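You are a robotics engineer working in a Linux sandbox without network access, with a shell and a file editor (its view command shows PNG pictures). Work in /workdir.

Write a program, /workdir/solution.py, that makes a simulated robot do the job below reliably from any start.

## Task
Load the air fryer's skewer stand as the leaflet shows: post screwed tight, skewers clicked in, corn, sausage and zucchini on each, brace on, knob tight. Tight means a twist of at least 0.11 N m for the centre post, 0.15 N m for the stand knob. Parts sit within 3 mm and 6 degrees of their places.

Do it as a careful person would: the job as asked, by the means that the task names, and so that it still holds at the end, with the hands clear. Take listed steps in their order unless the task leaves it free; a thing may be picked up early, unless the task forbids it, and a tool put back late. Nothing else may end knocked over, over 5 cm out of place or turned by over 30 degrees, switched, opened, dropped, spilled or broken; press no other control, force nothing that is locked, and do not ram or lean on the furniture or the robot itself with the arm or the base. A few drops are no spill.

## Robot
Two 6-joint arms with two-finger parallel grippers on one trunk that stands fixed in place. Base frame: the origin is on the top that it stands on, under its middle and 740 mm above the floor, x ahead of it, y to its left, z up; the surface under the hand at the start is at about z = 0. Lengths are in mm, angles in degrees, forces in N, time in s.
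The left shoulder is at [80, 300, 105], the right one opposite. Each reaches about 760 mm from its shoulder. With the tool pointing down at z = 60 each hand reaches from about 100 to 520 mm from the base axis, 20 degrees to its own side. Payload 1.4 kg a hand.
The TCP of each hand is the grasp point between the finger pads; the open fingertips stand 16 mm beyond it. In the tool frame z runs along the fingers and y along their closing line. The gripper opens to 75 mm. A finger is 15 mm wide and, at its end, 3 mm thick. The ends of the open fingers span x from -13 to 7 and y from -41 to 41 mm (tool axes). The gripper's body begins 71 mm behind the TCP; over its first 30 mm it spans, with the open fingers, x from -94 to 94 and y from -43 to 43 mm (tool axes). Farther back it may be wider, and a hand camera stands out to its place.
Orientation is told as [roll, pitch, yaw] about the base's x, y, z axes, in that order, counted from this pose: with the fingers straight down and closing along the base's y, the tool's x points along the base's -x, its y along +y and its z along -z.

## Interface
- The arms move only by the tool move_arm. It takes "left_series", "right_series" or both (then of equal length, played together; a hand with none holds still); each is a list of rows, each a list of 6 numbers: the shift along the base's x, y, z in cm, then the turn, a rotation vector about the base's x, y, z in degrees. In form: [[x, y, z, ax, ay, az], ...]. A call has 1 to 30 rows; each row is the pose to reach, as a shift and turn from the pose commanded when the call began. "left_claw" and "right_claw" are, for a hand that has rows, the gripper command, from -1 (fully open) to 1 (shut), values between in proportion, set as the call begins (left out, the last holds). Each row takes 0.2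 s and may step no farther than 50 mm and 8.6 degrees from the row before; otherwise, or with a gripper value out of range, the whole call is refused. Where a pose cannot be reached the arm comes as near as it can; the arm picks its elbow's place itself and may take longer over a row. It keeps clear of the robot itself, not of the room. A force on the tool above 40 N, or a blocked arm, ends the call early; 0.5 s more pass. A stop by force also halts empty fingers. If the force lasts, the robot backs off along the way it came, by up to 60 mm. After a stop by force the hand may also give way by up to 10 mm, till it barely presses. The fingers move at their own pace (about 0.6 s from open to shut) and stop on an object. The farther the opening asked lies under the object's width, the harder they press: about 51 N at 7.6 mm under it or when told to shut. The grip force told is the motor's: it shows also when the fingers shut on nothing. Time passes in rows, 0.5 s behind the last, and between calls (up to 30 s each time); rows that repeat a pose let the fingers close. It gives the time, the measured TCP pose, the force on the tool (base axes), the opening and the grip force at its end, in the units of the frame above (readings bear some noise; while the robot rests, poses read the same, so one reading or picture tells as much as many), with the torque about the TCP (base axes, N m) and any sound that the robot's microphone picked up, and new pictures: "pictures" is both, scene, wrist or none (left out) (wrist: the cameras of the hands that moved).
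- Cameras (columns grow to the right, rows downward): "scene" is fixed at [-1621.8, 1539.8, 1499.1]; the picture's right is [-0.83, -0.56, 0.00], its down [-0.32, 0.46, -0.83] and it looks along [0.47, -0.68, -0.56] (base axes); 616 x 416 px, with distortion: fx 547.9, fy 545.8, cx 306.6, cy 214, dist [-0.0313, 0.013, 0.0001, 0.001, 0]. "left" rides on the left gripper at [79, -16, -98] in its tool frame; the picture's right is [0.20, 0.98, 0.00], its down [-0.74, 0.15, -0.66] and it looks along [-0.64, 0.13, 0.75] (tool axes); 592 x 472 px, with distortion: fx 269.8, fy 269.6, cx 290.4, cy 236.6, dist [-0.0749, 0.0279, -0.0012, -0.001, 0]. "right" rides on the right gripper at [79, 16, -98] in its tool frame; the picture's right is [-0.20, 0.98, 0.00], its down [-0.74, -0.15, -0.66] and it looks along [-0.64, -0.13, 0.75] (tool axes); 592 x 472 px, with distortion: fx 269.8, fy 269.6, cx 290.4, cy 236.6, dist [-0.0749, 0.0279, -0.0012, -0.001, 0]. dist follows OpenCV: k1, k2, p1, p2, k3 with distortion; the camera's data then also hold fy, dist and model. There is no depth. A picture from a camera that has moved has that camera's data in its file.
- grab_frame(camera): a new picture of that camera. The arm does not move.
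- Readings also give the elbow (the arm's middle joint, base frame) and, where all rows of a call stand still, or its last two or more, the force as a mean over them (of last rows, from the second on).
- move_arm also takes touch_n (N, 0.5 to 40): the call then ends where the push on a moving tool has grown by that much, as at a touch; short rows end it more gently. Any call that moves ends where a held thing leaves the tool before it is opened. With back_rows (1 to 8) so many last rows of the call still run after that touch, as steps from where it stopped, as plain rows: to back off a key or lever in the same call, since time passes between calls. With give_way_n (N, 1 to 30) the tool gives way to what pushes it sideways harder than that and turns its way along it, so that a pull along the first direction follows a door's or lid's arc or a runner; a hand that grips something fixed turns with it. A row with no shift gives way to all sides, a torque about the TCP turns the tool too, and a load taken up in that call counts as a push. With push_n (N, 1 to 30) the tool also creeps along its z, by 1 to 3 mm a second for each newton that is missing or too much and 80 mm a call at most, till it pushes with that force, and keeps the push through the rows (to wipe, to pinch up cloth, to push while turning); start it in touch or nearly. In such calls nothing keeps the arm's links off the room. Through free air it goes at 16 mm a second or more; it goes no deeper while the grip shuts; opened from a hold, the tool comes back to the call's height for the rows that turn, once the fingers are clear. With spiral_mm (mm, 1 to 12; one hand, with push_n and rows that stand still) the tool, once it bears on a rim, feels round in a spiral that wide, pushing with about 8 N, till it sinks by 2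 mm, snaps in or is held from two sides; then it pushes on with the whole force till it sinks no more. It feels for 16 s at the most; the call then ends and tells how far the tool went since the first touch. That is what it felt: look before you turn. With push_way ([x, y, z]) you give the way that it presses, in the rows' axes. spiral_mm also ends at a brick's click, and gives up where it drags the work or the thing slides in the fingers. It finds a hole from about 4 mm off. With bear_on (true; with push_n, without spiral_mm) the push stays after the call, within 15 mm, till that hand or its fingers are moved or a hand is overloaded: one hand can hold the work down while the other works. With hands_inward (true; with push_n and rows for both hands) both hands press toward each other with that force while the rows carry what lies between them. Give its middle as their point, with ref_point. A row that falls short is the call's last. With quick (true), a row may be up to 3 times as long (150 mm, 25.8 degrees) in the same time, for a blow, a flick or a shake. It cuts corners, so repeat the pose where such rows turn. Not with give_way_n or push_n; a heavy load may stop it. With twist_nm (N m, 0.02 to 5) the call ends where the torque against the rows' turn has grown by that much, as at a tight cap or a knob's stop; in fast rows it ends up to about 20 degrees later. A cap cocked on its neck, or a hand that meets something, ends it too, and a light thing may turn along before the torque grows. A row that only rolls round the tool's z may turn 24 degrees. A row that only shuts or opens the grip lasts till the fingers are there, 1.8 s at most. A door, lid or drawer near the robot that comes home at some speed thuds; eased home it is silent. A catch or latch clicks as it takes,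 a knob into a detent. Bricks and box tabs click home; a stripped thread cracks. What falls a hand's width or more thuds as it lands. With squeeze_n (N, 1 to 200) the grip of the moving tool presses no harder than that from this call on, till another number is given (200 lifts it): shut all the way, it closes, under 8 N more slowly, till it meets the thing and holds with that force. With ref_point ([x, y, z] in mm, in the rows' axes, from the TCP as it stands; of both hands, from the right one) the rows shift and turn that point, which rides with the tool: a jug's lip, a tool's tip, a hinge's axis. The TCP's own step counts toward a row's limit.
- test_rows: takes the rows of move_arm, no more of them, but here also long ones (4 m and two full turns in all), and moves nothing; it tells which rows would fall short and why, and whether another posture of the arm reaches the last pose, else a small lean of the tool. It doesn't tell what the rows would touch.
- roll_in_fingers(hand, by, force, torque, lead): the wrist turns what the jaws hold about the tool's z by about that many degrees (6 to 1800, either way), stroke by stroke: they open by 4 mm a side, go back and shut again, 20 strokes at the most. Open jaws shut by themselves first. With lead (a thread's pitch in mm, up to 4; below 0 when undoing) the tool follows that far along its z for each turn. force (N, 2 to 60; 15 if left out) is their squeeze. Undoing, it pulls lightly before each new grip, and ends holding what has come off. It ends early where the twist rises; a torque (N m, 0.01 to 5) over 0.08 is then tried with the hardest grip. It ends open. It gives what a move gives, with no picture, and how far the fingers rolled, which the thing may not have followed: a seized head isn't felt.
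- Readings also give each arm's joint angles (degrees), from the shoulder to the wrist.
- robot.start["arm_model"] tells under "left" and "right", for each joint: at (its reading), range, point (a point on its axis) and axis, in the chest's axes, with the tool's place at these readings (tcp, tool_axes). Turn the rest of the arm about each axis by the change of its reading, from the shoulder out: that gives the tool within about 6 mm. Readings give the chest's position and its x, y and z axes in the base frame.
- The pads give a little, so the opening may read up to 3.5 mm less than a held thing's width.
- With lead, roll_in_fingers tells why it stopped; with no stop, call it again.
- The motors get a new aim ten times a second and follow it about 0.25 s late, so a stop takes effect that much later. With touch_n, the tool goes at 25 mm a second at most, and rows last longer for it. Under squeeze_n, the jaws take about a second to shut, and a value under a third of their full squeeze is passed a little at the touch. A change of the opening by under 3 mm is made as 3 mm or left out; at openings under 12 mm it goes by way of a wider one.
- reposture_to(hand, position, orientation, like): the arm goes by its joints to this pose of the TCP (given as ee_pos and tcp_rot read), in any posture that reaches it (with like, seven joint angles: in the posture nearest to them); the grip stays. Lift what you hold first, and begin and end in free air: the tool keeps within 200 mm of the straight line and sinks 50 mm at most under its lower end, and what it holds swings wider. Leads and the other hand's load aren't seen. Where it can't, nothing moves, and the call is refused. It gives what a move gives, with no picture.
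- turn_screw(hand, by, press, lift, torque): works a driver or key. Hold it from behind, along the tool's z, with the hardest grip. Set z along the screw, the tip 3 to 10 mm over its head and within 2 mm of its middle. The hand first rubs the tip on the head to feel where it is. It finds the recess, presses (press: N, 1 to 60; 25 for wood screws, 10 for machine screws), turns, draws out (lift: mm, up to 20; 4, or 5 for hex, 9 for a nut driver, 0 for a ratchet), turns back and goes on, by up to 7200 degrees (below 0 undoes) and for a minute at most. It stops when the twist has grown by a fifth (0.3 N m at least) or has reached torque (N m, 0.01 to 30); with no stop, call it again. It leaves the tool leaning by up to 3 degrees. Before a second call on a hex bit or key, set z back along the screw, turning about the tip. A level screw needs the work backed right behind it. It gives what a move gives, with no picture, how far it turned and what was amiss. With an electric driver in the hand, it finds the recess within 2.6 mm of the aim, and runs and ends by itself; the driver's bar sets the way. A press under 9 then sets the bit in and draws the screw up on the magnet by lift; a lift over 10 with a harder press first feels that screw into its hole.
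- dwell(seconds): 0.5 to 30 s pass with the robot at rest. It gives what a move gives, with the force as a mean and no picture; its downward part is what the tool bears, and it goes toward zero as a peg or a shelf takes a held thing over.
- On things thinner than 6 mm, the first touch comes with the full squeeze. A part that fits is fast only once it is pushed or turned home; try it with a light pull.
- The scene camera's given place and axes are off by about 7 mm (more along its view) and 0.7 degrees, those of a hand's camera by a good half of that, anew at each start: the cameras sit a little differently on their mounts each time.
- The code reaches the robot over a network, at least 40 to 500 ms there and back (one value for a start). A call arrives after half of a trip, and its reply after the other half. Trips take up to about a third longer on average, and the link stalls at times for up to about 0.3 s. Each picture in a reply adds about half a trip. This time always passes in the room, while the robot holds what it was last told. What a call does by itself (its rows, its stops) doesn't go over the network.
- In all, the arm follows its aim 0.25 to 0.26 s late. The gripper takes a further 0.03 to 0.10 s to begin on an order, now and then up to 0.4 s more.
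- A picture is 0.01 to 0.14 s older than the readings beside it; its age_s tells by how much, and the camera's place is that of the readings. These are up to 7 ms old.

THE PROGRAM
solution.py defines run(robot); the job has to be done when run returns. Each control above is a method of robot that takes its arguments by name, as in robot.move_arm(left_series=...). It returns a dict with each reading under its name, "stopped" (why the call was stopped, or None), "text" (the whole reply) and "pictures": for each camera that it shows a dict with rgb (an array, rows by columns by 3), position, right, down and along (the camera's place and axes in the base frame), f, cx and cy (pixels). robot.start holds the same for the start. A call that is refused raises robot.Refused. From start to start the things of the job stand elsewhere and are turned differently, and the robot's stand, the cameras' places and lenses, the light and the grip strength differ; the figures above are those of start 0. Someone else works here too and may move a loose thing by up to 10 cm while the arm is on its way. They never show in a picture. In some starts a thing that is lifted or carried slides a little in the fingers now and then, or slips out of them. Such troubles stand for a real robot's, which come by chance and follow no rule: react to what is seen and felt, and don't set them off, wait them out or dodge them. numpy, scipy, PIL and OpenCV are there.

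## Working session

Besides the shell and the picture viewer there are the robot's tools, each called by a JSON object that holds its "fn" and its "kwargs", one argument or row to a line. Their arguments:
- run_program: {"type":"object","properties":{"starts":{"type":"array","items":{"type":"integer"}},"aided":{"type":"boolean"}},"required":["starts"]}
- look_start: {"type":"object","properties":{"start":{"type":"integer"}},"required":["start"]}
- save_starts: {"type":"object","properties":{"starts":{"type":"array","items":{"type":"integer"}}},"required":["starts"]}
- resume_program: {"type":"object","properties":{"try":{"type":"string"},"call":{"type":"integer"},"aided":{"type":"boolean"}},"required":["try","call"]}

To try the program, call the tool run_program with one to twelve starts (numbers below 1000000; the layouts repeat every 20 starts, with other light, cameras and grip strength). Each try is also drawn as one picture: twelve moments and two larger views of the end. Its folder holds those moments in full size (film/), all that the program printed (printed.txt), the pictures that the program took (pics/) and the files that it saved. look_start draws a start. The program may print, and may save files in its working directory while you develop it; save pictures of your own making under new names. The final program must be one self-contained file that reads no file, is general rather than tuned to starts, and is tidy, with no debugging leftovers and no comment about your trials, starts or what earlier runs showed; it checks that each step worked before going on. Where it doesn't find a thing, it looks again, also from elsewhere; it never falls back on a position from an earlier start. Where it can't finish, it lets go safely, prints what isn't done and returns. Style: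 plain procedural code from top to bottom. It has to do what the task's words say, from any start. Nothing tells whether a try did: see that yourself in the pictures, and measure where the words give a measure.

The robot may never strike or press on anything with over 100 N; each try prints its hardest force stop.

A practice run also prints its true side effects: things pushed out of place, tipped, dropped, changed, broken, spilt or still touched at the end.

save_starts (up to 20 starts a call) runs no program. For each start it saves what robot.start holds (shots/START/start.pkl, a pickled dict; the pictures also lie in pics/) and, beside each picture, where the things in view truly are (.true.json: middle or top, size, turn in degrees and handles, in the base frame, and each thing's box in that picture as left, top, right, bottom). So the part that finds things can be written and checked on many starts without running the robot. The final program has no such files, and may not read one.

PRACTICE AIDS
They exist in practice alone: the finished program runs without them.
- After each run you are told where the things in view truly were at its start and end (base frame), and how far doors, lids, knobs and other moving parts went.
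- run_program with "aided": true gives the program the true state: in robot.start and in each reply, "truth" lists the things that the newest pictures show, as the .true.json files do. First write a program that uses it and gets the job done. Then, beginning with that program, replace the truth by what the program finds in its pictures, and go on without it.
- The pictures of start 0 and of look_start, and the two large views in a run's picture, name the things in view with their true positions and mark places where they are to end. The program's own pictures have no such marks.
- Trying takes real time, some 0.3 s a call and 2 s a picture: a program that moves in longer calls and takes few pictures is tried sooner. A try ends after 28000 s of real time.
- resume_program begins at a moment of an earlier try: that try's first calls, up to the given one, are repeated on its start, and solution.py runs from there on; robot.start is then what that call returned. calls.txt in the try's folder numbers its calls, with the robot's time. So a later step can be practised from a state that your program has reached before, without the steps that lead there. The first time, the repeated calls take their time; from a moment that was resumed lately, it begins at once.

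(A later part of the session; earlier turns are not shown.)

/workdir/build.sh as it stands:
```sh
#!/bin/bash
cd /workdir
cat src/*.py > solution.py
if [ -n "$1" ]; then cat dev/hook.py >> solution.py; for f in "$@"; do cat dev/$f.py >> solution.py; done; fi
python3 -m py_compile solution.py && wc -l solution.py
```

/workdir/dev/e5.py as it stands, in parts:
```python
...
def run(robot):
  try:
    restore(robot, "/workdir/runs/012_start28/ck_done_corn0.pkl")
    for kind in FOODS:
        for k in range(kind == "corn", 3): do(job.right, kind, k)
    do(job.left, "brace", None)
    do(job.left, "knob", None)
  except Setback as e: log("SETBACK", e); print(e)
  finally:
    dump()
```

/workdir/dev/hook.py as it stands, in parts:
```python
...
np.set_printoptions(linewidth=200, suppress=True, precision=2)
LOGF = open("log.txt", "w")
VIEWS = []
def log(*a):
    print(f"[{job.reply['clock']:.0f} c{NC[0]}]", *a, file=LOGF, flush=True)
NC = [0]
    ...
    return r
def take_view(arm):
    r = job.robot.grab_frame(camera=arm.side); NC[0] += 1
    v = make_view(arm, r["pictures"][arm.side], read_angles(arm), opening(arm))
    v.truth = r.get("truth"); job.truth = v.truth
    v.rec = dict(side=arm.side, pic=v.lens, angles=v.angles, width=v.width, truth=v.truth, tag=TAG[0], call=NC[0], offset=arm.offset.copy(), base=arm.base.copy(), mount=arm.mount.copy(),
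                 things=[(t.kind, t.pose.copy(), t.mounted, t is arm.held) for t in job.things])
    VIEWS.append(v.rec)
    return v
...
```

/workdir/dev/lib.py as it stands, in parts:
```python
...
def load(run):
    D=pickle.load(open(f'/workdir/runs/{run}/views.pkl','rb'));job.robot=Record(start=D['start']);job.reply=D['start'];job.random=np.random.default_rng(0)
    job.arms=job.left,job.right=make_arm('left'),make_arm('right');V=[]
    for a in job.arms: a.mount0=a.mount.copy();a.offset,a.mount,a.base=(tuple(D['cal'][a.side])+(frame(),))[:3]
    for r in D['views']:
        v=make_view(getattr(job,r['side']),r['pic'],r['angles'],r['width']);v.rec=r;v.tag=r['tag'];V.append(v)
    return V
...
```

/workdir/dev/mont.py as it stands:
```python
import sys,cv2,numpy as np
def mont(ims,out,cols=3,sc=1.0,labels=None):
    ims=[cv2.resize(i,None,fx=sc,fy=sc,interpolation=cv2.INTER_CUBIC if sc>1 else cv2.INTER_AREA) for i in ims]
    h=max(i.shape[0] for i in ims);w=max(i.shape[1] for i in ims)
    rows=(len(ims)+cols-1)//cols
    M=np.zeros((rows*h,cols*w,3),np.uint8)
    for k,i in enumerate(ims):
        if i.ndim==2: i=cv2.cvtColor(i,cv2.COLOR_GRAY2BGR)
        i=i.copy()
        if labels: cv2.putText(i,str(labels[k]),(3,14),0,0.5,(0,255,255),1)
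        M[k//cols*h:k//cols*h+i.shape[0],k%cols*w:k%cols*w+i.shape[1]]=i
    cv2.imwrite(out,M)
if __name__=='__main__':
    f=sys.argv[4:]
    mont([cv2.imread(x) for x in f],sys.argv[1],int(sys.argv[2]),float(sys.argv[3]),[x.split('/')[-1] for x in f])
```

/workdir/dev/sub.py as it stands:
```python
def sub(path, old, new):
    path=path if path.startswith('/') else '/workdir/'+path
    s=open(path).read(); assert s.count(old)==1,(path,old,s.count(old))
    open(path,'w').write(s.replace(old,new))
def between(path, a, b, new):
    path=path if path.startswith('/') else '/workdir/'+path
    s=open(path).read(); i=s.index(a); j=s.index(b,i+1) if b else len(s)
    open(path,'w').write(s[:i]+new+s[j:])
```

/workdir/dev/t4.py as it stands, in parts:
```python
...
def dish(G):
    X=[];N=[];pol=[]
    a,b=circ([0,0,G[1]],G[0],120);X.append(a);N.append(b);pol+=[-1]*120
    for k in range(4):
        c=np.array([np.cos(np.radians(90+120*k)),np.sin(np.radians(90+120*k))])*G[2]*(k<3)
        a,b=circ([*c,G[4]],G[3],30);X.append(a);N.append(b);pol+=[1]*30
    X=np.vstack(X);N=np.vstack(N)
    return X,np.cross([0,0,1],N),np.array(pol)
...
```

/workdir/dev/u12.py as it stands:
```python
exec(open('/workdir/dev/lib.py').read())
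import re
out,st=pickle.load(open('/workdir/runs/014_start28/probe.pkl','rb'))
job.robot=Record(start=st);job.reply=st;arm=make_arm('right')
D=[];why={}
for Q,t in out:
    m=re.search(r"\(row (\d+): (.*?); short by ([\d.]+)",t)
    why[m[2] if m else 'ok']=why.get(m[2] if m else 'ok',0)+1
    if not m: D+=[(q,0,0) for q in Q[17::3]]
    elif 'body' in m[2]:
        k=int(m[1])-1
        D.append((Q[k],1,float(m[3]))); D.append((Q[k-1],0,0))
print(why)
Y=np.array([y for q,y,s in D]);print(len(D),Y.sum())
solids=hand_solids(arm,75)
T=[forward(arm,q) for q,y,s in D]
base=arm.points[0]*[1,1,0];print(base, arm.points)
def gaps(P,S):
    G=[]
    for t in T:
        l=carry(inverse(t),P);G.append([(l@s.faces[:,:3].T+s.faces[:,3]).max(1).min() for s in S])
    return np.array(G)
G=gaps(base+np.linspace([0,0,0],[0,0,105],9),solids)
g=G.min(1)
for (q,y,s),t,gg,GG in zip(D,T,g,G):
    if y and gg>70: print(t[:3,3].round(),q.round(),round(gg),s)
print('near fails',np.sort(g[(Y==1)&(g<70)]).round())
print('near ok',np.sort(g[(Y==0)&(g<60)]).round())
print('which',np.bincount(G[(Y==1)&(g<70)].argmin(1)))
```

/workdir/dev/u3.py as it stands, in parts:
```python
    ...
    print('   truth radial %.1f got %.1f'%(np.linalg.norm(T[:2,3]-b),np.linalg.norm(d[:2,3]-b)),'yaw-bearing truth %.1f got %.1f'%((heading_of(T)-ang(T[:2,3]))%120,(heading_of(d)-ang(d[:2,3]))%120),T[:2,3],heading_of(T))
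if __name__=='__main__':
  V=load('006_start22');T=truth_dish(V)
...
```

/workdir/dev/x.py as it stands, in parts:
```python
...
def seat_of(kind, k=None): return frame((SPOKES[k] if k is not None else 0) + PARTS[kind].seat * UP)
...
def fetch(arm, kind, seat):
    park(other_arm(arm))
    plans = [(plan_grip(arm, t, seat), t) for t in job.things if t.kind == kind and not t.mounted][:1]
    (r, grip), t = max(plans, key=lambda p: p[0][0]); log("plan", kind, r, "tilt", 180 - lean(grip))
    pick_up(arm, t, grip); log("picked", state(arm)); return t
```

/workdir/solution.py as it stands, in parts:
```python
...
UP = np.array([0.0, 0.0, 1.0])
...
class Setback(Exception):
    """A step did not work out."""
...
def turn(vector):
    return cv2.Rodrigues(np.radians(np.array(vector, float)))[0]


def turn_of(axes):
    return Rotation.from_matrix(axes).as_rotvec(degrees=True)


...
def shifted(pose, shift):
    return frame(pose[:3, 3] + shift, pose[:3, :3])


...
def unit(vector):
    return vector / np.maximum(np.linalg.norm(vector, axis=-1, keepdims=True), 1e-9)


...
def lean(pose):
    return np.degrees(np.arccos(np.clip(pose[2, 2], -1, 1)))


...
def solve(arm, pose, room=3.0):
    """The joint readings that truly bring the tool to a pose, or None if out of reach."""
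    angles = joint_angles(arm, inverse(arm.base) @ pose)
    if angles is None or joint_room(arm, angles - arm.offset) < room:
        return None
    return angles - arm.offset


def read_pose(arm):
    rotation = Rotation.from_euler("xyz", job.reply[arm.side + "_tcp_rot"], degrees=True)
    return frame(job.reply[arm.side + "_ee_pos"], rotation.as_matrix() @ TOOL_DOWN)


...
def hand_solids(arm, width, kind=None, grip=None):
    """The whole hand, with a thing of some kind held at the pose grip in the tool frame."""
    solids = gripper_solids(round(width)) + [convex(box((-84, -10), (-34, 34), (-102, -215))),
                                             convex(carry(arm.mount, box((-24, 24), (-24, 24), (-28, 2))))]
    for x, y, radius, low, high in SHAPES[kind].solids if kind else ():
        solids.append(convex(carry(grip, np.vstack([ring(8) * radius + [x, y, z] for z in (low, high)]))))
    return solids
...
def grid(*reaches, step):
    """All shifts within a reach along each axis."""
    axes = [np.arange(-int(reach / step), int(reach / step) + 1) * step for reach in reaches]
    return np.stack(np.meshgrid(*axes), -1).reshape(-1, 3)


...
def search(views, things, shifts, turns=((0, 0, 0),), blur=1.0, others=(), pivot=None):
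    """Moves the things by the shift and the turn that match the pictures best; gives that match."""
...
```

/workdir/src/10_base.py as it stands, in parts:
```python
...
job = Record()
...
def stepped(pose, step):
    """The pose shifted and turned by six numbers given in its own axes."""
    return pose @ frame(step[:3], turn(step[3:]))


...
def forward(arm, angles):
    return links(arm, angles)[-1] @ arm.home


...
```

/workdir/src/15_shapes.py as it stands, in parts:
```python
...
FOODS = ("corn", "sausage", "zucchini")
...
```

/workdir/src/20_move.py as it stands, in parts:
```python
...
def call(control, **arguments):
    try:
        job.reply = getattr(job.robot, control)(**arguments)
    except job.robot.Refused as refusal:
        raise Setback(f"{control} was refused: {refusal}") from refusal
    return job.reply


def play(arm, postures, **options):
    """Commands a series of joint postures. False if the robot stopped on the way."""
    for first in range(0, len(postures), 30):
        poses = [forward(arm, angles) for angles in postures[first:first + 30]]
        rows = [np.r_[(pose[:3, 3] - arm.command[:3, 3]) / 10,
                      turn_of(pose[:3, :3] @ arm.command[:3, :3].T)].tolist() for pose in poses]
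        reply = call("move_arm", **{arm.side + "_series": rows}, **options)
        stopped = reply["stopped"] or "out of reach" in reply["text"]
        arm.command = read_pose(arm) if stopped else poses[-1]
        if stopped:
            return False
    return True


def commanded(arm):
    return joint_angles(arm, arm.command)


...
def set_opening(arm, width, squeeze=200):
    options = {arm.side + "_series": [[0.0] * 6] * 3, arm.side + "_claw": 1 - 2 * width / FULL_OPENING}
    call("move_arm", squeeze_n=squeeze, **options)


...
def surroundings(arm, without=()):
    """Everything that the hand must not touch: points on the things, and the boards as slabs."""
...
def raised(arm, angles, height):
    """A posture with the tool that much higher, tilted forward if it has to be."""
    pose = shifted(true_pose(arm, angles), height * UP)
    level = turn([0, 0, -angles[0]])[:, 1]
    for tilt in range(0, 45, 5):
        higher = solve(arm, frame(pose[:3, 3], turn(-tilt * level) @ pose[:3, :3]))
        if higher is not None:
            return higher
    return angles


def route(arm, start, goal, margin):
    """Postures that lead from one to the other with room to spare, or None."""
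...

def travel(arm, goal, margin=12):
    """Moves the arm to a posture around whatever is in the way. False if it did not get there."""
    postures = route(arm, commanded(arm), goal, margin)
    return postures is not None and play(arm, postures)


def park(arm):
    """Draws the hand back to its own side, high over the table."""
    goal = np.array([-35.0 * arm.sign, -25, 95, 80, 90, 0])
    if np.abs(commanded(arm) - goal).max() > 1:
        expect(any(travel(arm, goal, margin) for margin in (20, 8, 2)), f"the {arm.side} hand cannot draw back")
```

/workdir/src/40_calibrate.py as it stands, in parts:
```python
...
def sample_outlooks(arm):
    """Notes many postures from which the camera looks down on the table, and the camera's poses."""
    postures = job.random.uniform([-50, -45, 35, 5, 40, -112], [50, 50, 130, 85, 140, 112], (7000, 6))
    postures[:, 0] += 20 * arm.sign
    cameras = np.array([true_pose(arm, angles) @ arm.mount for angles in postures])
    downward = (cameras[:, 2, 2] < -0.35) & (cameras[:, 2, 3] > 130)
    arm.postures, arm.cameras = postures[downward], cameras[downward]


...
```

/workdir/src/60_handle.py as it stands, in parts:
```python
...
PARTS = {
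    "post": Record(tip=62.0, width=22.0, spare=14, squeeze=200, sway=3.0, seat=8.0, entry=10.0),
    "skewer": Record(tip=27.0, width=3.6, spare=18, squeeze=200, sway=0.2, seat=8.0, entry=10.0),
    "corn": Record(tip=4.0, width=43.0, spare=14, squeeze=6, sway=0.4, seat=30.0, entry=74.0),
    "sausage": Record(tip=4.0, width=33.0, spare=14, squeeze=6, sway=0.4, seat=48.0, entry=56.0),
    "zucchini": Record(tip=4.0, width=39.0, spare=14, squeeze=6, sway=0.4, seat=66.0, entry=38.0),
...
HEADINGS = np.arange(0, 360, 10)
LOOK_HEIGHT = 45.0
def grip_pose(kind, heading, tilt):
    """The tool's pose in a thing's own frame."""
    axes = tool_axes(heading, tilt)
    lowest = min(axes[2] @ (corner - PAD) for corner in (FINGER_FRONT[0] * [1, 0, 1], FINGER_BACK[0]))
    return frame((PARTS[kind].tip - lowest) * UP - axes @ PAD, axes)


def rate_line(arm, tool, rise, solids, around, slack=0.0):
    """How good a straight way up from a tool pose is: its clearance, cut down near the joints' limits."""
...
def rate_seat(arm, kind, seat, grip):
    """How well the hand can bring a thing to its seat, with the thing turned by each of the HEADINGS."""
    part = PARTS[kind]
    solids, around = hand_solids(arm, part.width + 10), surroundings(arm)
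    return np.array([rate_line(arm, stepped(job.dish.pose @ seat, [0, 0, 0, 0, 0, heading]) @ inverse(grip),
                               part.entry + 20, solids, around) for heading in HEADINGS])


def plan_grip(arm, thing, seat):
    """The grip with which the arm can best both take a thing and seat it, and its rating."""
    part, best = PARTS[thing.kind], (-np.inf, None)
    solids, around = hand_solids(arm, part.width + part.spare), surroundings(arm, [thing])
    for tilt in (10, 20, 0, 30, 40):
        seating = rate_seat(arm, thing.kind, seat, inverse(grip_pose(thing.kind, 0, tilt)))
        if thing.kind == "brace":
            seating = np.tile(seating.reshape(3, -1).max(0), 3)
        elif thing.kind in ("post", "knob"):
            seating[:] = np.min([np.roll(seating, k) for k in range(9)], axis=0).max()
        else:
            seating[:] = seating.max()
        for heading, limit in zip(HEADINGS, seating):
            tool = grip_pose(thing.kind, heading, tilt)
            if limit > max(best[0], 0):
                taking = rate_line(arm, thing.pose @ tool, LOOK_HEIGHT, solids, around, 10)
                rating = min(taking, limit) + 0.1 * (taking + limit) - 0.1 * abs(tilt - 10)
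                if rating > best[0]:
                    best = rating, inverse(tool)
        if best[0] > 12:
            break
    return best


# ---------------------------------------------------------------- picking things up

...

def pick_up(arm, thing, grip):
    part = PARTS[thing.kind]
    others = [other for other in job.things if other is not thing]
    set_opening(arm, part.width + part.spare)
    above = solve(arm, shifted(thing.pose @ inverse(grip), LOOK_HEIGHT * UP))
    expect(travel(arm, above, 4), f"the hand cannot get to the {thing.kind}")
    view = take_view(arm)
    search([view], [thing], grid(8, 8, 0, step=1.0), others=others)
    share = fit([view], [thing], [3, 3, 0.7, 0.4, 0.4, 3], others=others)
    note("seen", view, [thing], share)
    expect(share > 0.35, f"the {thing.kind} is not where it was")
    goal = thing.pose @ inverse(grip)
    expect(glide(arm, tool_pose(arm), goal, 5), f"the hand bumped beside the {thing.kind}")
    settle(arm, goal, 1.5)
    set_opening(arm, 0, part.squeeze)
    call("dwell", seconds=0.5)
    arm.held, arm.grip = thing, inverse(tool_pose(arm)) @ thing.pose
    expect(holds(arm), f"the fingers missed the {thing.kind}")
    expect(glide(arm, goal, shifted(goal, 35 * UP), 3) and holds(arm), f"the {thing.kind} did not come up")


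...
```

```bash
cd /workdir && cat > dev/u14.py <<'EOF'
exec(open('/workdir/dev/lib.py').read())
KIND = {"drip dish": "dish", "centre post": "post", "skewer": "skewer", "corn wheel": "corn", "sausage piece": "sausage", "zucchini round": "zucchini", "three-armed brace": "brace", "stand knob": "knob"}
for s in range(20):
    L=[]
    for c in ('scene','left','right'):
        T=json.load(open(f'/workdir/shots/{s}/pics/000_{c}.true.json'))
        T=T if isinstance(T,list) else T.get('things',T)
        for t in T:
            if not any(o['name']==t['name'] and np.linalg.norm(np.array(o['centre'])-t['centre'])<5 for o in L): L.append(t)
    F=[t for t in L if KIND.get(t['name']) in FOODS]
    d=sorted((round(np.hypot(t['centre'][0]-60,t['centre'][1]+300)),KIND[t['name']][0],t['centre'][:2],t['tilt']) for t in F)
    O=[(KIND[t['name']],t['centre'],t['tilt'],round(np.hypot(t['centre'][0]-60,t['centre'][1]-300))) for t in L if KIND.get(t['name']) in ('brace','knob')]
    print(s,len(F),d[:2],'tilted',[(KIND[t['name']][0],t['centre'],t['tilt']) for t in F if t['tilt']>3],O)
print(L[0])
EOF
python3 dev/u14.py
```

```text
0 8 [(170, 'z', [205.0, -211.0], 0), (217, 'z', [271.0, -248.0], 0)] tilted [('c', [390.0, -266.0, 18.0], 26)] [('brace', [243.0, 305.0, 16.0], 0, 183)]
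1 8 [(123, 's', [176.0, -340.0], 0), (185, 'c', [208.0, -189.0], 0)] tilted [('s', [396.0, -286.0, 15.0], 24), ('z', [355.0, -140.0, 18.0], 30)] [('brace', [246.0, 372.0, 9.0], 7, 199), ('knob', [370.0, 127.0, 15.0], 32, 355)]
2 9 [(195, 'z', [255.0, -311.0], 0), (207, 'c', [258.0, -239.0], 0)] tilted [] [('brace', [272.0, 248.0, 16.0], 0, 218), ('knob', [415.0, 72.0, 15.0], 33, 422)]
3 8 [(204, 'c', [249.0, -376.0], 0), (214, 'z', [255.0, -211.0], 0)] tilted [] [('brace', [293.0, 305.0, 16.0], 0, 233), ('knob', [424.0, 206.0, 15.0], 29, 376)]
4 7 [(212, 'c', [182.0, -127.0], 0), (255, 'c', [294.0, -402.0], 0)] tilted [('c', [436.0, -385.0, 15.0], 18)] [('brace', [272.0, 281.0, 16.0], 0, 213)]
5 8 [(239, 'z', [255.0, -161.0], 0), (249, 'z', [309.0, -288.0], 20)] tilted [('z', [309.0, -288.0, 15.0], 20)] [('brace', [250.0, 416.0, 18.0], 13, 223), ('knob', [377.0, 213.0, 15.0], 25, 329)]
6 8 [(148, 'c', [208.0, -289.0], 0), (213, 's', [161.0, -487.0], 0)] tilted [('c', [364.0, -496.0, 14.0], 14), ('s', [395.0, -381.0, 15.0], 26), ('z', [232.0, -485.0, 16.0], 22)] [('brace', [243.0, 155.0, 16.0], 0, 233), ('knob', [235.0, 63.0, 19.0], 0, 295)]
7 6 [(272, 'c', [329.0, -338.0], 0), (284, 'c', [320.0, -414.0], 0)] tilted [] [('brace', [271.0, 294.0, 16.0], 0, 211)]
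8 8 [(199, 'z', [255.0, -261.0], 0), (227, 'c', [258.0, -189.0], 0)] tilted [] [('brace', [262.0, 296.0, 16.0], 0, 202), ('knob', [285.0, 163.0, 19.0], 0, 263)]
9 7 [(227, 'c', [258.0, -189.0], 0), (264, 'c', [295.0, -421.0], 0)] tilted [('z', [396.0, -134.0, 15.0], 21)] [('brace', [254.0, 306.0, 16.0], 0, 194), ('knob', [423.0, 127.0, 15.0], 27, 402)]
10 9 [(107, 's', [160.0, -337.0], 0), (170, 'z', [205.0, -211.0], 0)] tilted [] [('brace', [230.0, 327.0, 16.0], 0, 172), ('knob', [245.0, 216.0, 19.0], 0, 203)]
11 7 [(150, 'z', [205.0, -261.0], 0), (185, 'c', [208.0, -189.0], 0)] tilted [('c', [398.0, -292.0, 15.0], 19)] [('brace', [230.0, 266.0, 16.0], 0, 173)]
12 7 [(236, 'c', [296.0, -287.0], 0), (255, 'c', [258.0, -139.0], 0)] tilted [('c', [428.0, -346.0, 14.0], 14), ('z', [418.0, -90.0, 17.0], 28)] [('brace', [274.0, 356.0, 16.0], 0, 221)]
13 8 [(199, 'z', [255.0, -261.0], 0), (227, 'c', [258.0, -189.0], 0)] tilted [('s', [325.0, -385.0, 15.0], 25), ('z', [406.0, -140.0, 17.0], 30)] [('brace', [279.0, 332.0, 16.0], 0, 221)]
14 8 [(199, 'z', [255.0, -261.0], 0), (227, 'c', [258.0, -189.0], 0)] tilted [] [('brace', [293.0, 255.0, 16.0], 0, 237)]
15 9 [(145, 'z', [205.0, -311.0], 0), (160, 'c', [208.0, -239.0], 0)] tilted [] [('brace', [215.0, 311.0, 11.0], 9, 155), ('knob', [360.0, 112.0, 19.0], 0, 354)]
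16 7 [(155, 'z', [215.0, -308.0], 0), (169, 'c', [217.0, -237.0], 0)] tilted [('s', [304.0, -438.0, 14.0], 19)] [('brace', [243.0, 205.0, 16.0], 0, 206), ('knob', [364.0, 97.0, 19.0], 0, 366)]
17 9 [(185, 's', [243.0, -325.0], 0), (239, 'z', [255.0, -161.0], 0)] tilted [] [('brace', [265.0, 406.0, 16.0], 0, 231), ('knob', [285.0, 263.0, 19.0], 0, 228)]
18 8 [(171, 'c', [212.0, -378.0], 0), (206, 'z', [254.0, -230.0], 0)] tilted [('c', [357.0, -335.0, 16.0], 20), ('z', [360.0, -88.0, 17.0], 25)] [('brace', [214.0, 384.0, 15.0], 8, 175), ('knob', [244.0, 216.0, 19.0], 0, 202)]
19 8 [(199, 'z', [255.0, -261.0], 0), (227, 'c', [258.0, -189.0], 0)] tilted [('c', [445.0, -327.0, 16.0], 20)] [('brace', [356.0, 382.0, 6.0], 0, 307), ('knob', [285.0, 163.0, 19.0], 0, 263)]
{'name': 'drip dish', 'centre': [311.0, -16.0, 9.0], 'size': [180.0, 180.0, 18.0], 'yaw': -87.0, 'tilt': 0, 'foot_top_z': [0.0, 18.0], 'box': [119, 197, 142, 212]}
```

```bash
cd /workdir && cat > /tmp/a.py <<'EOF'
exec(open('/workdir/dev/lib.py').read())
V=load('011_start28')
for a in job.arms:
    print(a.side,a.axes.round(2).tolist(),a.limits.tolist(),a.at)
    print(forward(a,np.array([-35.0 * a.sign, -25, 95, 80, 90, 0]))[:3,3])
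print([(v.tag,v.arm.side,v.angles.round().tolist()) for v in V if v.tag=='scan'])
EOF
python3 /tmp/a.py; head -c 1500 runs/014_start28/log.txt; cat runs/011_start28/calls.txt | head -70 | cut -c1-150
```

```text
left [[0.0, 0.0, -1.0], [0.01, 1.0, 0.0], [0.01, 1.0, 0.0], [0.01, 1.0, 0.0], [1.0, -0.01, -0.02], [0.02, 0.01, 1.0]] [[-148.0, 173.0], [-88.0, 118.0], [2.0, 175.0], [-88.0, 88.0], [2.0, 178.0], [-118.0, 118.0]] [ 0.49 25.29 76.56 79.18 89.69  0.66]
[223.92 414.77 254.47]
right [[0.0, 0.0, 1.0], [-0.01, 1.0, 0.0], [-0.01, 1.0, 0.0], [-0.01, 1.0, 0.0], [-1.0, -0.01, 0.03], [-0.03, 0.01, -1.0]] [[-148.0, 173.0], [-88.0, 118.0], [2.0, 175.0], [-88.0, 88.0], [2.0, 178.0], [-118.0, 118.0]] [ 0.5  26.25 73.86 81.5  89.5   0.61]
[ 223.91 -185.18  254.44]
[('scan', 'right', [-69.0, -23.0, 117.0, 79.0, 44.0, 76.0]), ('scan', 'right', [-1.0, -19.0, 111.0, 69.0, 57.0, 84.0]), ('scan', 'right', [-20.0, 2.0, 80.0, 84.0, 62.0, 75.0]), ('scan', 'right', [-8.0, -17.0, 107.0, 81.0, 105.0, -106.0]), ('scan', 'left', [52.0, -7.0, 112.0, 76.0, 127.0, -94.0]), ('scan', 'left', [-1.0, -11.0, 107.0, 82.0, 58.0, 46.0]), ('scan', 'left', [-1.0, -14.0, 109.0, 85.0, 113.0, -48.0]), ('scan', 'left', [59.0, -41.0, 128.0, 80.0, 137.0, -108.0])]
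[6 c2] {'stopped': None, 'text': "right hand would fall short: row 20, 21, 22, 23, 24 (row 20: the arm would meet the robot's body; short by 12.0 mm and 0.0 degrees; no clear posture reaches the last pose from here; it does with the tool turned by [9.0, 12.0, 4.0] degrees about the base axes)", 'right hand would fall short': "row 20, 21, 22, 23, 24 (row 20: the arm would meet the robot's body; short by 12.0 mm and 0.0 degrees; no clear posture reaches the last pose from here; it does with the tool turned by [9.0, 12.0, 4.0] degrees about the base axes)", 'truth': [{'name': 'drip dish', 'centre': [295.0, -15.0, 9.0], 'size': [180.0, 180.0, 18.0], 'yaw': -79.0, 'tilt': 0, 'foot_top_z': [0.0, 18.0]}, {'name': 'corn wheel', 'centre': [258.0, -189.0, 19.0], 'size': [44.0, 42.0, 18.0], 'yaw': -84.0, 'tilt': 0, 'foot_top_z': [10.0, 28.0]}, {'name': 'corn wheel', 'centre': [340.0, -410.0, 9.0], 'size': [44.0, 42.0, 18.0], 'yaw': 11.0, 'tilt': 0, 'foot_top_z': [0.0, 18.0]}, {'name': 'corn wheel', 'centre': [316.0, -260.0, 19.0], 'size': [44.0, 42.0, 18.0], 'yaw': 83.0, 'tilt': 0, 'foot_top_z': [10.0, 28.0]}, {'name': 'sausage piece', 'centre': [327.0, -188.0, 19.0], 'size': [34.0, 32.0, 18.0], 'yaw': 53.0, 'tilt': 0, 'foot_top_z': [10.0, 28.0]}, {'name': 'sausage piece', 'centre': [388.0, -248.0, 19.0], 'size': [34.0, 32.0, 18.0], 'yaw': 10.0, 'tilt': 0, 'foot_top_z': [10.0, 28.0]}, {'name': 'zucchini round', 'centre': [255.0, -261.0, 19.0], 'size': [40.0, 38.0, 18.0], 'yaw': -70.0, '1 2.0 s move_arm
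2 4.1 s move_arm
3 6.2 s move_arm
4 11.5 s move_arm
5 11.7 s grab_frame
6 18.8 s move_arm
7 19.6 s move_arm
8 19.8 s grab_frame
9 22.4 s move_arm
10 22.6 s grab_frame
11 29.4 s move_arm
12 29.6 s grab_frame
13 32.4 s move_arm
14 32.5 s grab_frame
15 38.7 s move_arm
16 44.0 s move_arm
17 44.1 s grab_frame
18 48.3 s move_arm
19 48.5 s grab_frame
20 54.7 s move_arm
21 54.9 s grab_frame
22 60.5 s move_arm
23 60.7 s grab_frame
24 65.2 s move_arm
25 65.4 s grab_frame
26 69.1 s move_arm
27 69.2 s grab_frame
28 72.1 s move_arm
29 72.2 s grab_frame
30 74.2 s move_arm
31 74.4 s grab_frame
32 81.1 s move_arm
33 81.2 s grab_frame
34 86.1 s move_arm
35 92.3 s move_arm
36 92.5 s grab_frame
37 99.4 s move_arm
38 102.7 s move_arm
39 102.8 s grab_frame
40 108.3 s move_arm
41 108.5 s grab_frame
42 113.0 s move_arm
43 113.2 s grab_frame
44 119.8 s move_arm
45 122.8 s move_arm
46 123.0 s grab_frame
47 125.4 s move_arm
48 125.6 s grab_frame
49 128.8 s move_arm
50 128.9 s grab_frame
51 131.3 s move_arm
52 131.5 s grab_frame
53 136.7 s move_arm
54 143.6 s move_arm
55 145.6 s move_arm
56 145.8 s grab_frame
57 148.2 s move_arm
58 148.5 s grab_frame
59 151.0 s move_arm
60 151.2 s grab_frame
61 153.5 s move_arm
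62 153.7 s grab_frame
63 156.1 s move_arm
64 156.2 s grab_frame
65 159.4 s move_arm
66 165.5 s move_arm
67 165.7 s grab_frame
68 168.4 s move_arm
69 171.8 s move_arm
70 173.3 s move_arm
```

```bash
cd /workdir && cat >> dev/u12.py <<'EOF'
for top in (105,200,300,400):
    G2=gaps(np.linspace([0,0,0],[0,0,top],12),solids).min(1)
    far=np.array([t[1,3]>-125 for t in T])
    print(top,np.sort(G2[(Y==1)&far]).round(),np.sort(G2[(Y==0)&far]).round()[:30])
EOF
python3 dev/u12.py | tail -16 | cut -c1-400
```

```text
 53. 54. 54. 54. 54. 54. 54. 55. 55. 55. 55. 55. 56. 56. 56. 56. 56. 56. 56. 56. 56. 57. 57. 57. 57. 58. 58. 58. 58. 58. 58. 58. 59. 59. 59. 59. 59. 59. 60. 60. 61. 61. 61. 61. 61. 61. 61. 62. 62.
 63. 63. 64. 64. 64. 65. 65. 67. 67. 68.]
near ok [24. 24. 27. 29. 30. 32. 32. 33. 33. 34. 34. 34. 34. 35. 35. 35. 36. 37. 37. 37. 38. 38. 38. 38. 39. 39. 40. 41. 42. 42. 42. 42. 42. 42. 42. 43. 43. 43. 43. 43. 43. 43. 43. 43. 44. 44. 44. 44. 45.
 45. 45. 45. 45. 46. 46. 46. 46. 46. 47. 47. 47. 47. 47. 47. 47. 47. 47. 48. 48. 48. 48. 48. 48. 48. 49. 49. 49. 49. 49. 49. 49. 49. 49. 49. 49. 49. 50. 50. 50. 50. 50. 50. 50. 50. 50. 51. 51. 51.
 51. 51. 51. 51. 51. 51. 52. 52. 52. 52. 52. 52. 52. 52. 52. 52. 52. 52. 52. 52. 52. 53. 53. 53. 53. 53. 53. 53. 53. 53. 53. 53. 53. 54. 54. 54. 54. 54. 54. 54. 54. 54. 54. 54. 54. 54. 54. 55. 55.
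 55. 55. 55. 55. 55. 55. 55. 55. 55. 55. 55. 55. 56. 56. 56. 56. 56. 56. 56. 56. 56. 56. 56. 56. 56. 56. 56. 56. 56. 56. 56. 57. 57. 57. 57. 57. 57. 57. 57. 57. 57. 57. 58. 58. 58. 58. 58. 58. 58.
 58. 58. 58. 58. 58. 58. 58. 58. 59. 59. 59. 59. 59. 59. 59. 59. 59. 59. 59. 59. 59. 59. 59. 59. 59. 59. 59. 59. 59. 59. 60. 60. 60. 60. 60. 60. 60. 60. 60. 60. 60.]
which [19  8 21 10 14 25 14  0 95]
105 [ 18.  20.  20.  21.  24.  27.  41.  43.  48.  50.  51.  53.  58.  59.  61.  61.  62.  62.  64.  66.  69.  73.  77.  81.  82.  83.  85.  86.  88.  89.  89.  89.  90.  92.  93.  94.  96.  97.  98.
 103. 103. 106. 106. 107. 108. 109. 110. 111. 111. 112. 113. 113. 115. 116. 120. 123. 123. 125. 125. 126. 130. 132. 141. 151.] [15. 19. 20. 21. 21. 21. 21. 22. 22. 24. 25. 25. 25. 25. 27. 27. 28. 29. 29. 29. 30. 31. 32. 33. 33. 33. 33. 33. 33. 33.]
200 [-9. -3. -3. -1.  1.  2.  2.  5.  7.  7.  7.  8. 10. 11. 14. 16. 17. 18. 20. 20. 22. 23. 23. 23. 23. 24. 25. 25. 26. 27. 27. 28. 29. 30. 31. 33. 34. 35. 37. 37. 37. 40. 41. 41. 42. 42. 43. 45. 47.
 48. 49. 49. 53. 53. 59. 60. 67. 69. 72. 72. 78. 82. 91. 93.] [-5. -4. -2. -1.  2.  2.  4.  4.  5.  6.  7.  7.  8.  8.  8.  9.  9.  9.  9. 10. 11. 11. 11. 11. 12. 12. 12. 13. 13. 13.]
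300 [-25. -19. -18. -17. -17. -11. -10.  -9.  -7.  -6.  -6.  -6.  -6.  -6.  -6.  -5.  -5.  -5.  -4.  -4.  -2.  -1.  -0.   1.   1.   2.   3.   4.   4.   5.   6.   6.   7.   8.   9.  10.  10.  12.  13.
  14.  14.  14.  16.  16.  16.  19.  20.  20.  20.  21.  21.  23.  24.  24.  25.  27.  28.  29.  33.  33.  34.  35.  40.  62.] [-16. -15. -11. -11.  -8.  -8.  -8.  -7.  -5.  -4.  -4.  -3.  -3.  -3.  -3.  -3.  -2.  -2.  -2.  -2.  -1.  -1.  -0.   0.   0.   1.   1.   3.   3.   3.]
400 [-22. -18. -15. -13. -13. -11. -11.  -9.  -8.  -8.  -7.  -7.  -6.  -6.  -5.  -5.  -4.  -4.  -3.  -2.  -2.  -1.  -1.   1.   1.   3.   3.   4.   4.   4.   4.   5.   5.   6.   6.   6.   6.   6.   7.
  10.  10.  11.  13.  14.  14.  14.  15.  17.  17.  19.  20.  21.  22.  23.  23.  25.  26.  27.  27.  28.  30.  31.  33.  35.] [-23. -19. -18. -16. -15. -12. -12.  -9.  -9.  -8.  -7.  -5.  -5.  -4.  -2.  -2.  -2.  -2.  -1.  -1.  -1.  -1.  -1.  -0.   0.   0.   1.   2.   2.   3.]
```

```bash
cd /workdir && cat > /tmp/a.py <<'EOF'
exec(open('/workdir/dev/lib.py').read())
V=[v for v in load('011_start28') if v.tag=='scan']
ims=[(255*(v.lens['rgb'][:,:,::-1]/255.)**.8).astype('uint8') for v in V]
cv2.imwrite('/tmp/a.jpg',np.vstack([np.hstack(ims[:3]),np.hstack(ims[3:6]),np.hstack(ims[6:]+[ims[0]*0])]))
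EOF
python3 /tmp/a.py
```

```text
(no output)
```

View /tmp/a.jpg

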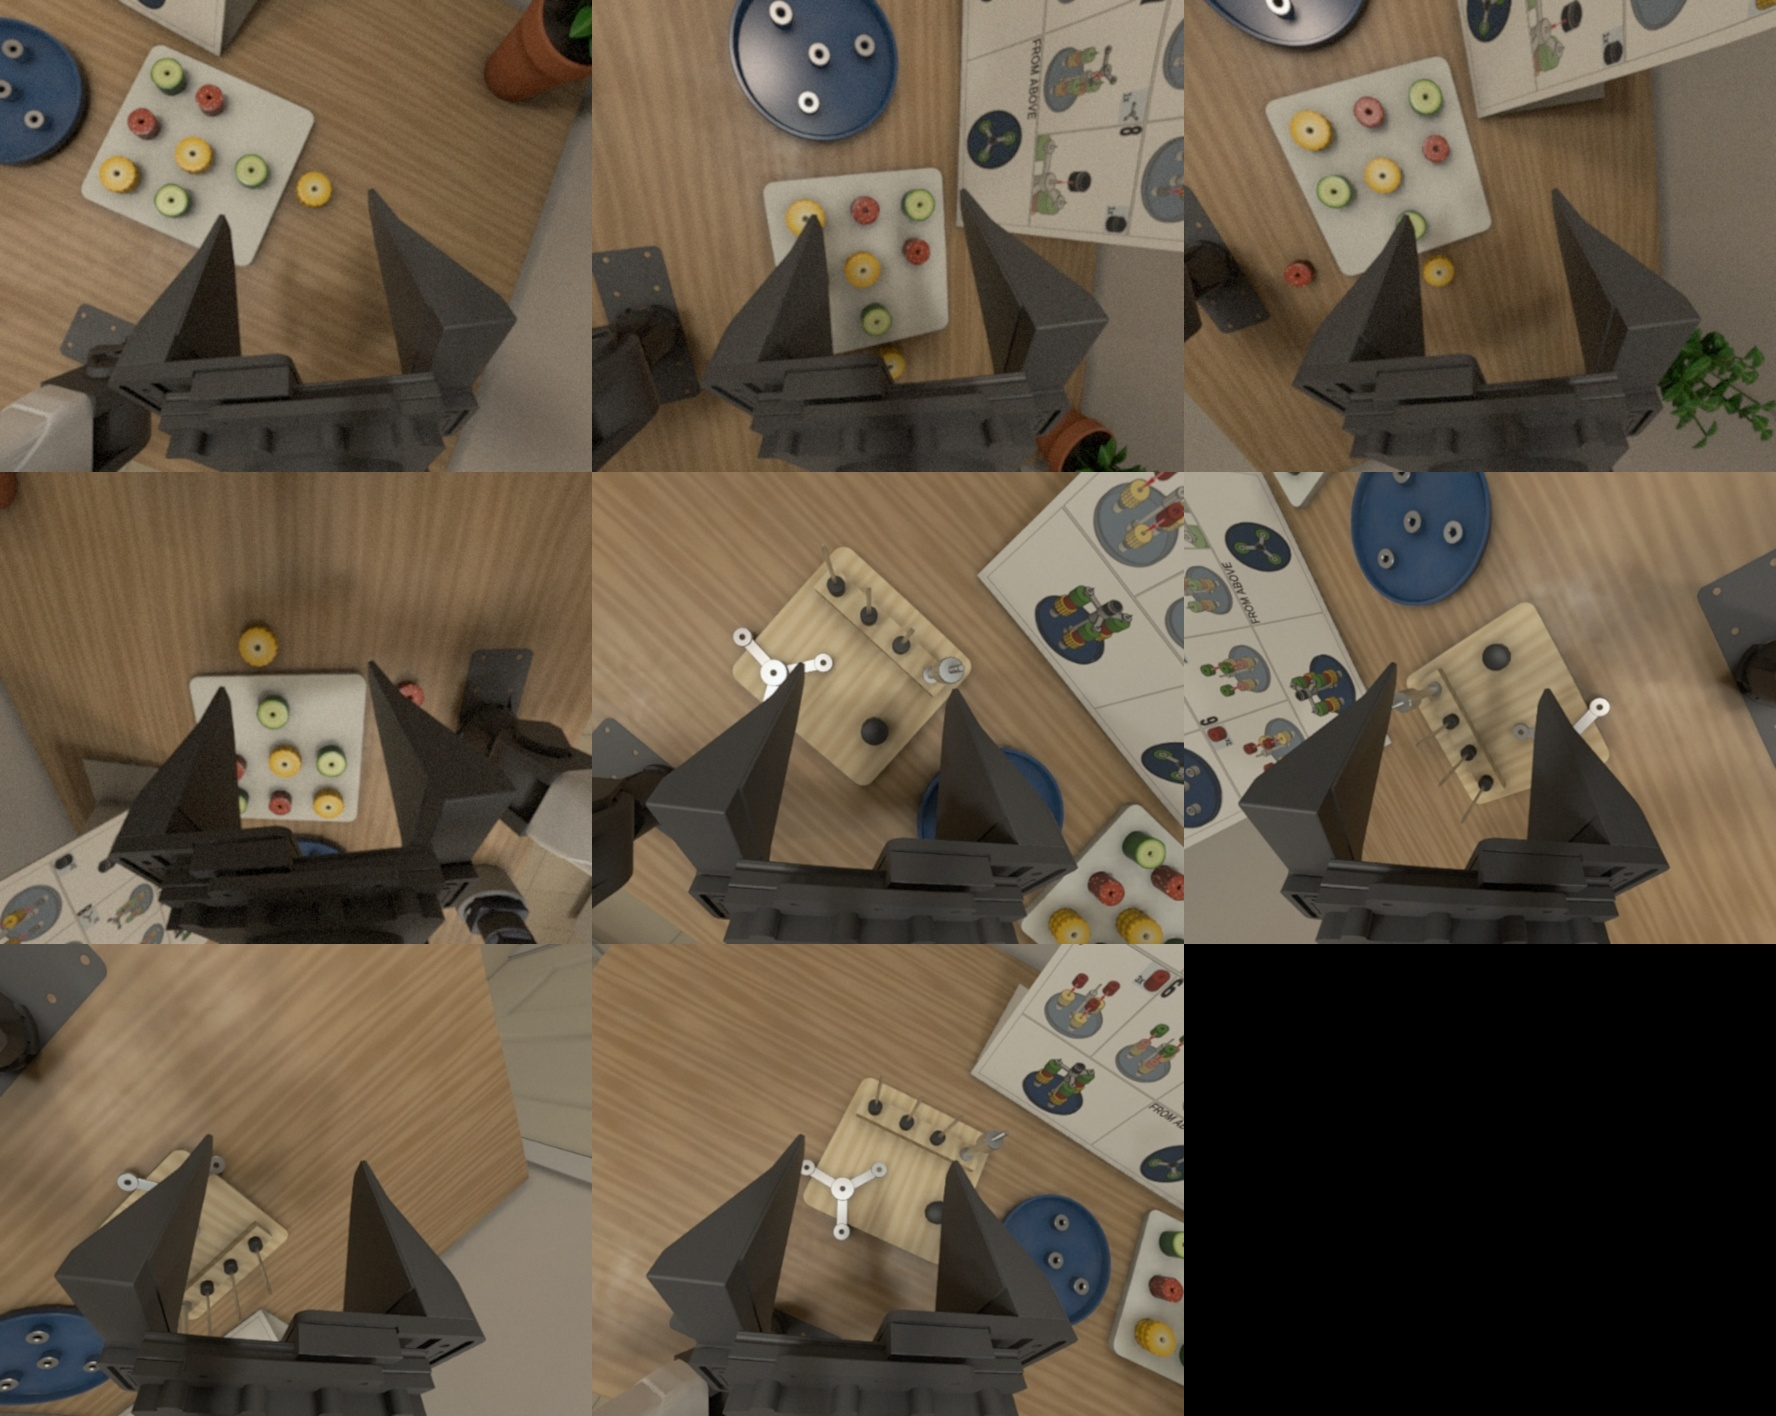

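```bash
cd /workdir && cat > /tmp/ed.py <<'EOF'
import sys; sys.path.insert(0,'/workdir/dev')
from sub import *
sub('src/20_move.py','''def play(arm, postures, **options):
    """Commands a series of joint postures. False if the robot stopped on the way."""
    for first in range(0, len(postures), 30):
        poses = [forward(arm, angles) for angles in postures[first:first + 30]]
        rows = [np.r_[(pose[:3, 3] - arm.command[:3, 3]) / 10,
                      turn_of(pose[:3, :3] @ arm.command[:3, :3].T)].tolist() for pose in poses]
        reply = call("move_arm", **{arm.side + "_series": rows}, **options)
        stopped = reply["stopped"] or "out of reach" in reply["text"]
        arm.command = read_pose(arm) if stopped else poses[-1]
        if stopped:
            return False
    return True
''','''def series(arm, postures):
    rows = [np.r_[(pose[:3, 3] - arm.command[:3, 3]) / 10, turn_of(pose[:3, :3] @ arm.command[:3, :3].T)].tolist()
            for pose in (forward(arm, angles) for angles in postures)]
    return {arm.side + "_series": rows}


def play(arm, postures, **options):
    """Commands a series of joint postures. False if the robot stopped on the way."""
    for first in range(0, len(postures), 30):
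        batch = postures[first:first + 30]
        reply = call("move_arm", **series(arm, batch), **options)
        stopped = reply["stopped"] or "out of reach" in reply["text"]
        arm.command = read_pose(arm) if stopped else forward(arm, batch[-1])
        if stopped:
            return False
    return True


def allowed(arm, postures):
    """Whether the robot would let the arm through these postures without meeting its own body."""
    rows = series(arm, postures[::-1][::len(postures) // 30 + 1][::-1])
    try:
        return "fall short" not in job.robot.test_rows(**rows)["text"]
    except job.robot.Refused:
        return False
''')
sub('src/20_move.py','level = turn([0, 0, -angles[0]])[:, 1]','level = turn(arm.axes[0] * angles[0]) @ arm.axes[1]')
sub('src/20_move.py','''def travel(arm, goal, margin=12):
    """Moves the arm to a posture around whatever is in the way. False if it did not get there."""
    postures = route(arm, commanded(arm), goal, margin)
    return postures is not None and play(arm, postures)
''','''def travel(arm, goal, margin=12, onward=()):
    """Moves the arm to a posture around whatever is in the way, if it can go onward from there."""
    if goal is None or any(angles is None for angles in onward):
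        return False
    postures = route(arm, commanded(arm), goal, margin)
    return postures is not None and allowed(arm, [*postures, *onward]) and play(arm, postures)
''')
sub('src/20_move.py','[-35.0 * arm.sign, -25, 95, 80, 90, 0]','[-35.0, -25, 95, 80, 90, 0]')
sub('src/40_calibrate.py','''job.random.uniform([-50, -45, 35, 5, 40, -112], [50, 50, 130, 85, 140, 112], (7000, 6))
    postures[:, 0] += 20 * arm.sign
''','''job.random.uniform([-50, -45, 35, 5, 40, -112], [70, 50, 125, 85, 140, 112], (8000, 6))
''')
between('src/60_handle.py','def plan_grip(arm, thing, seat):','# ---------------------------------------------------------------- picking things up','''def plan_grips(arm, thing, seat):
    """The grips with which the arm can both take a thing and seat it, each after its rating."""
    part, plans = PARTS[thing.kind], []
    solids, around = hand_solids(arm, part.width + part.spare), surroundings(arm, [thing])
    for tilt in range(-20, 61, 10):
        seating = rate_seat(arm, thing.kind, seat, inverse(grip_pose(thing.kind, 0, tilt)))
        if thing.kind == "brace":
            seating = np.tile(seating.reshape(3, -1).max(0), 3)
        elif thing.kind in ("post", "knob"):
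            seating[:] = np.min([np.roll(seating, k) for k in range(9)], axis=0).max()
        else:
            seating[:] = seating.max()
        for heading, limit in zip(HEADINGS[seating > 0], seating[seating > 0]):
            tool = grip_pose(thing.kind, heading, tilt)
            taking = rate_line(arm, thing.pose @ tool, LOOK_HEIGHT, solids, around, 10)
            if taking > 0:
                plans.append((min(taking, limit) + 0.1 * (taking + limit) - 0.1 * abs(tilt - 10), thing, inverse(tool)))
    return plans


''')
between('src/60_handle.py','def pick_up(arm, thing, grip):','    view = take_view(arm)\n    search([view], [thing], grid(8','''def approach(arm, kind, seat):
    """Takes the open hand over the thing of that kind that it can grip best; gives it and the grip."""
    part = PARTS[kind]
    plans = [plan for thing in job.things if thing.kind == kind and not thing.mounted
             for plan in plan_grips(arm, thing, seat)]
    set_opening(arm, part.width + part.spare)
    for rating, thing, grip in sorted(plans, key=lambda plan: -plan[0])[:60]:
        goal = thing.pose @ inverse(grip)
        inward = 4 * unit(arm.points[0] - goal[:3, 3])
        if travel(arm, solve(arm, shifted(goal, LOOK_HEIGHT * UP)), 4, [solve(arm, shifted(goal, inward), 0.5)]):
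            log("plan", kind, rating, "tilt", 180 - lean(grip), "of", len(plans))
            return thing, grip
    raise Setback(f"the {arm.side} hand cannot get to the {kind}")


def pick_up(arm, thing, grip):
    part = PARTS[thing.kind]
    others = [other for other in job.things if other is not thing]
''')
between('dev/x.py','    plans = [(plan_grip','    pick_up(arm, t, grip)','    t, grip = approach(arm, kind, seat)\n')
sub('dev/e5.py','''"/workdir/runs/012_start28/ck_done_corn0.pkl")
    for kind in FOODS:
        for k in range(kind == "corn", 3): do''','''"/workdir/runs/013_start28/ck_done_corn2.pkl")
    for kind in FOODS[1:]:
        for k in range(3): do''')
sub('dev/hook.py','def take_view(arm):','''_allowed = allowed
def allowed(arm, postures):
    NC[0] += 1; r = _allowed(arm, postures)
    if not r: log("  not allowed", postures[-1])
    return r
def take_view(arm):''')
EOF
python3 /tmp/ed.py && ./build.sh x e5 && cat > /tmp/a.py <<'EOF'
exec(open('/workdir/solution.py').read().replace('open("log.txt"','open("/tmp/log.txt"'))
import sys; sys.modules['solution']=sys.modules['__main__']
st,start,n=pickle.load(open('/workdir/runs/013_start28/ck_done_corn2.pkl','rb'))
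vars(job).update(st); job.robot=Record(start=start)
for arm,kind,k in [(job.right,'sausage',0),(job.left,'brace',None),(job.left,'knob',None)]:
  for t in job.things:
    if t.kind==kind:
        t0=time.time();P=plan_grips(arm,t,seat_of(kind,k));P.sort(key=lambda p:-p[0]);print(kind,t.pose[:3,3],len(P),[(round(p[0],1),round(180-lean(p[2]))) for p in P[:8]],time.time()-t0)
EOF
python3 /tmp/a.py; grep -n test_rows runs/014_start28/calls.txt | head -3
```

```text
1384 solution.py
sausage [ 152.35 -350.59    0.  ] 76 [(np.float64(5.4), 10), (np.float64(5.4), 10), (np.float64(5.3), 10), (np.float64(5.2), 10), (np.float64(5.1), 10), (np.float64(5.1), 10), (np.float64(5.1), 10), (np.float64(5.0), 10)] 0.9679186344146729
sausage [ 317.49 -194.85   10.  ] 136 [(np.float64(5.6), 10), (np.float64(5.6), 10), (np.float64(5.6), 10), (np.float64(5.6), 10), (np.float64(5.6), 10), (np.float64(5.5), 10), (np.float64(5.5), 10), (np.float64(5.5), 10)] 1.3840296268463135
sausage [ 377.28 -256.06   10.  ] 133 [(np.float64(5.5), 10), (np.float64(5.5), 10), (np.float64(5.5), 10), (np.float64(5.5), 10), (np.float64(5.5), 10), (np.float64(5.5), 10), (np.float64(5.5), 10), (np.float64(5.5), 10)] 1.286268949508667
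brace [260.56 277.45  10.  ] 0 [] 0.17829632759094238
knob [282.52 156.92  10.  ] 0 [] 0.17680716514587402
3:3 5.8 s test_rows
4:4 6.1 s test_rows
5:5 6.2 s test_rows
```

```bash
cd /workdir && cat > /tmp/ed.py <<'EOF'
import sys; sys.path.insert(0,'/workdir/dev')
from sub import *
sub('src/60_handle.py','''stepped(job.dish.pose @ seat, [0, 0, 0, 0, 0, heading]) @ inverse(grip),
                               part.entry + 20,''','''stepped(job.dish.pose @ seat, [0, 0, 7, 0, 0, heading]) @ inverse(grip),
                               part.entry + 13,''')
sub('src/60_handle.py','(min(taking, limit) + 0.1 * (taking + limit) - 0.1 * abs(tilt - 10), thing','(np.sqrt(taking * limit) - 0.08 * abs(tilt - 10), thing')
EOF
python3 /tmp/ed.py && ./build.sh x e5 && sed -i 's/^for arm,kind,k in/job.reply=dict(job.reply)\nfor arm,kind,k in/' /tmp/a.py && python3 /tmp/a.py
```

```text
1384 solution.py
sausage [ 152.35 -350.59    0.  ] 76 [(np.float64(11.0), 10), (np.float64(10.9), 10), (np.float64(10.5), 10), (np.float64(10.2), 10), (np.float64(9.8), 10), (np.float64(9.5), 10), (np.float64(9.4), 20), (np.float64(9.4), 20)] 0.9780521392822266
sausage [ 317.49 -194.85   10.  ] 136 [(np.float64(11.7), 10), (np.float64(11.7), 10), (np.float64(11.7), 10), (np.float64(11.7), 10), (np.float64(11.6), 10), (np.float64(11.6), 10), (np.float64(11.5), 10), (np.float64(11.5), 10)] 1.3588669300079346
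sausage [ 377.28 -256.06   10.  ] 133 [(np.float64(11.6), 10), (np.float64(11.5), 10), (np.float64(11.5), 10), (np.float64(11.4), 10), (np.float64(11.4), 10), (np.float64(11.4), 10), (np.float64(11.4), 10), (np.float64(11.4), 10)] 1.2864644527435303
brace [260.56 277.45  10.  ] 0 [] 0.17828798294067383
knob [282.52 156.92  10.  ] 0 [] 0.18216538429260254
```

{"fn": "resume_program", "kwargs": {
  "try": "013_start28",
  "call": 316,
  "aided": true
}}

```text
start 28: the program ran to its end; ended at 1718 s after 347 calls; force stops 0; side effects: none; picture: runs/015_start28/film.png
truly, at the start (base frame, mm): drip dish middle [295.0, -15.0, 9.0], turned -79.0 degrees; corn wheel middle [258.0, -189.0, 19.0], turned -84.0 degrees; corn wheel middle [340.0, -410.0, 9.0], turned 11.0 degrees; corn wheel middle [316.0, -260.0, 19.0], turned 83.0 degrees; sausage piece middle [327.0, -188.0, 19.0], turned 53.0 degrees; sausage piece middle [388.0, -248.0, 19.0], turned 10.0 degrees; zucchini round middle [255.0, -261.0, 19.0], turned -70.0 degrees; zucchini round middle [327.0, -331.0, 19.0], turned 113.0 degrees; zucchini round middle [394.0, -189.0, 19.0], turned 172.0 degrees; three-armed brace middle [262.0, 296.0, 16.0], turned -6.0 degrees; centre post middle [370.0, 159.0, 66.0], turned -90.0 degrees; skewer middle [370.0, 291.0, 61.0], turned -90.0 degrees; skewer middle [370.0, 247.0, 61.0], turned -90.0 degrees; skewer middle [370.0, 203.0, 61.0], turned -90.0 degrees; vegetable board middle [325.0, -260.0, 5.0], turned -90.0 degrees; skewer board middle [320.0, 225.0, 12.0], turned -90.0 degrees
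truly, at the end (base frame, mm): drip dish middle [296.0, -15.0, 9.0], turned -79.0 degrees; corn wheel middle [348.0, -5.0, 39.0], turned -41.0 degrees; corn wheel middle [262.0, 25.0, 39.0], turned -111.0 degrees; corn wheel middle [279.0, -63.0, 39.0], turned 170.0 degrees; sausage piece middle [279.0, -63.0, 57.0], turned -79.0 degrees; sausage piece middle [348.0, -5.0, 57.0], turned 66.0 degrees; sausage piece middle [262.0, 26.0, 57.0], turned 64.0 degrees; zucchini round middle [279.0, -63.0, 75.0], turned -9.0 degrees; zucchini round middle [347.0, -6.0, 75.0], turned -180.0 degrees; zucchini round middle [263.0, 25.0, 75.0], turned -99.0 degrees; three-armed brace middle [309.0, -12.0, 96.0], turned -80.0 degrees; centre post middle [296.0, -15.0, 61.0], turned -102.0 degrees; skewer middle [347.0, -6.0, 56.0], turned -156.0 degrees; skewer middle [262.0, 24.0, 56.0], turned -31.0 degrees; skewer middle [278.0, -64.0, 56.0], turned -169.0 degrees; stand knob middle [296.0, -15.0, 111.0], turned 94.0 degrees
```

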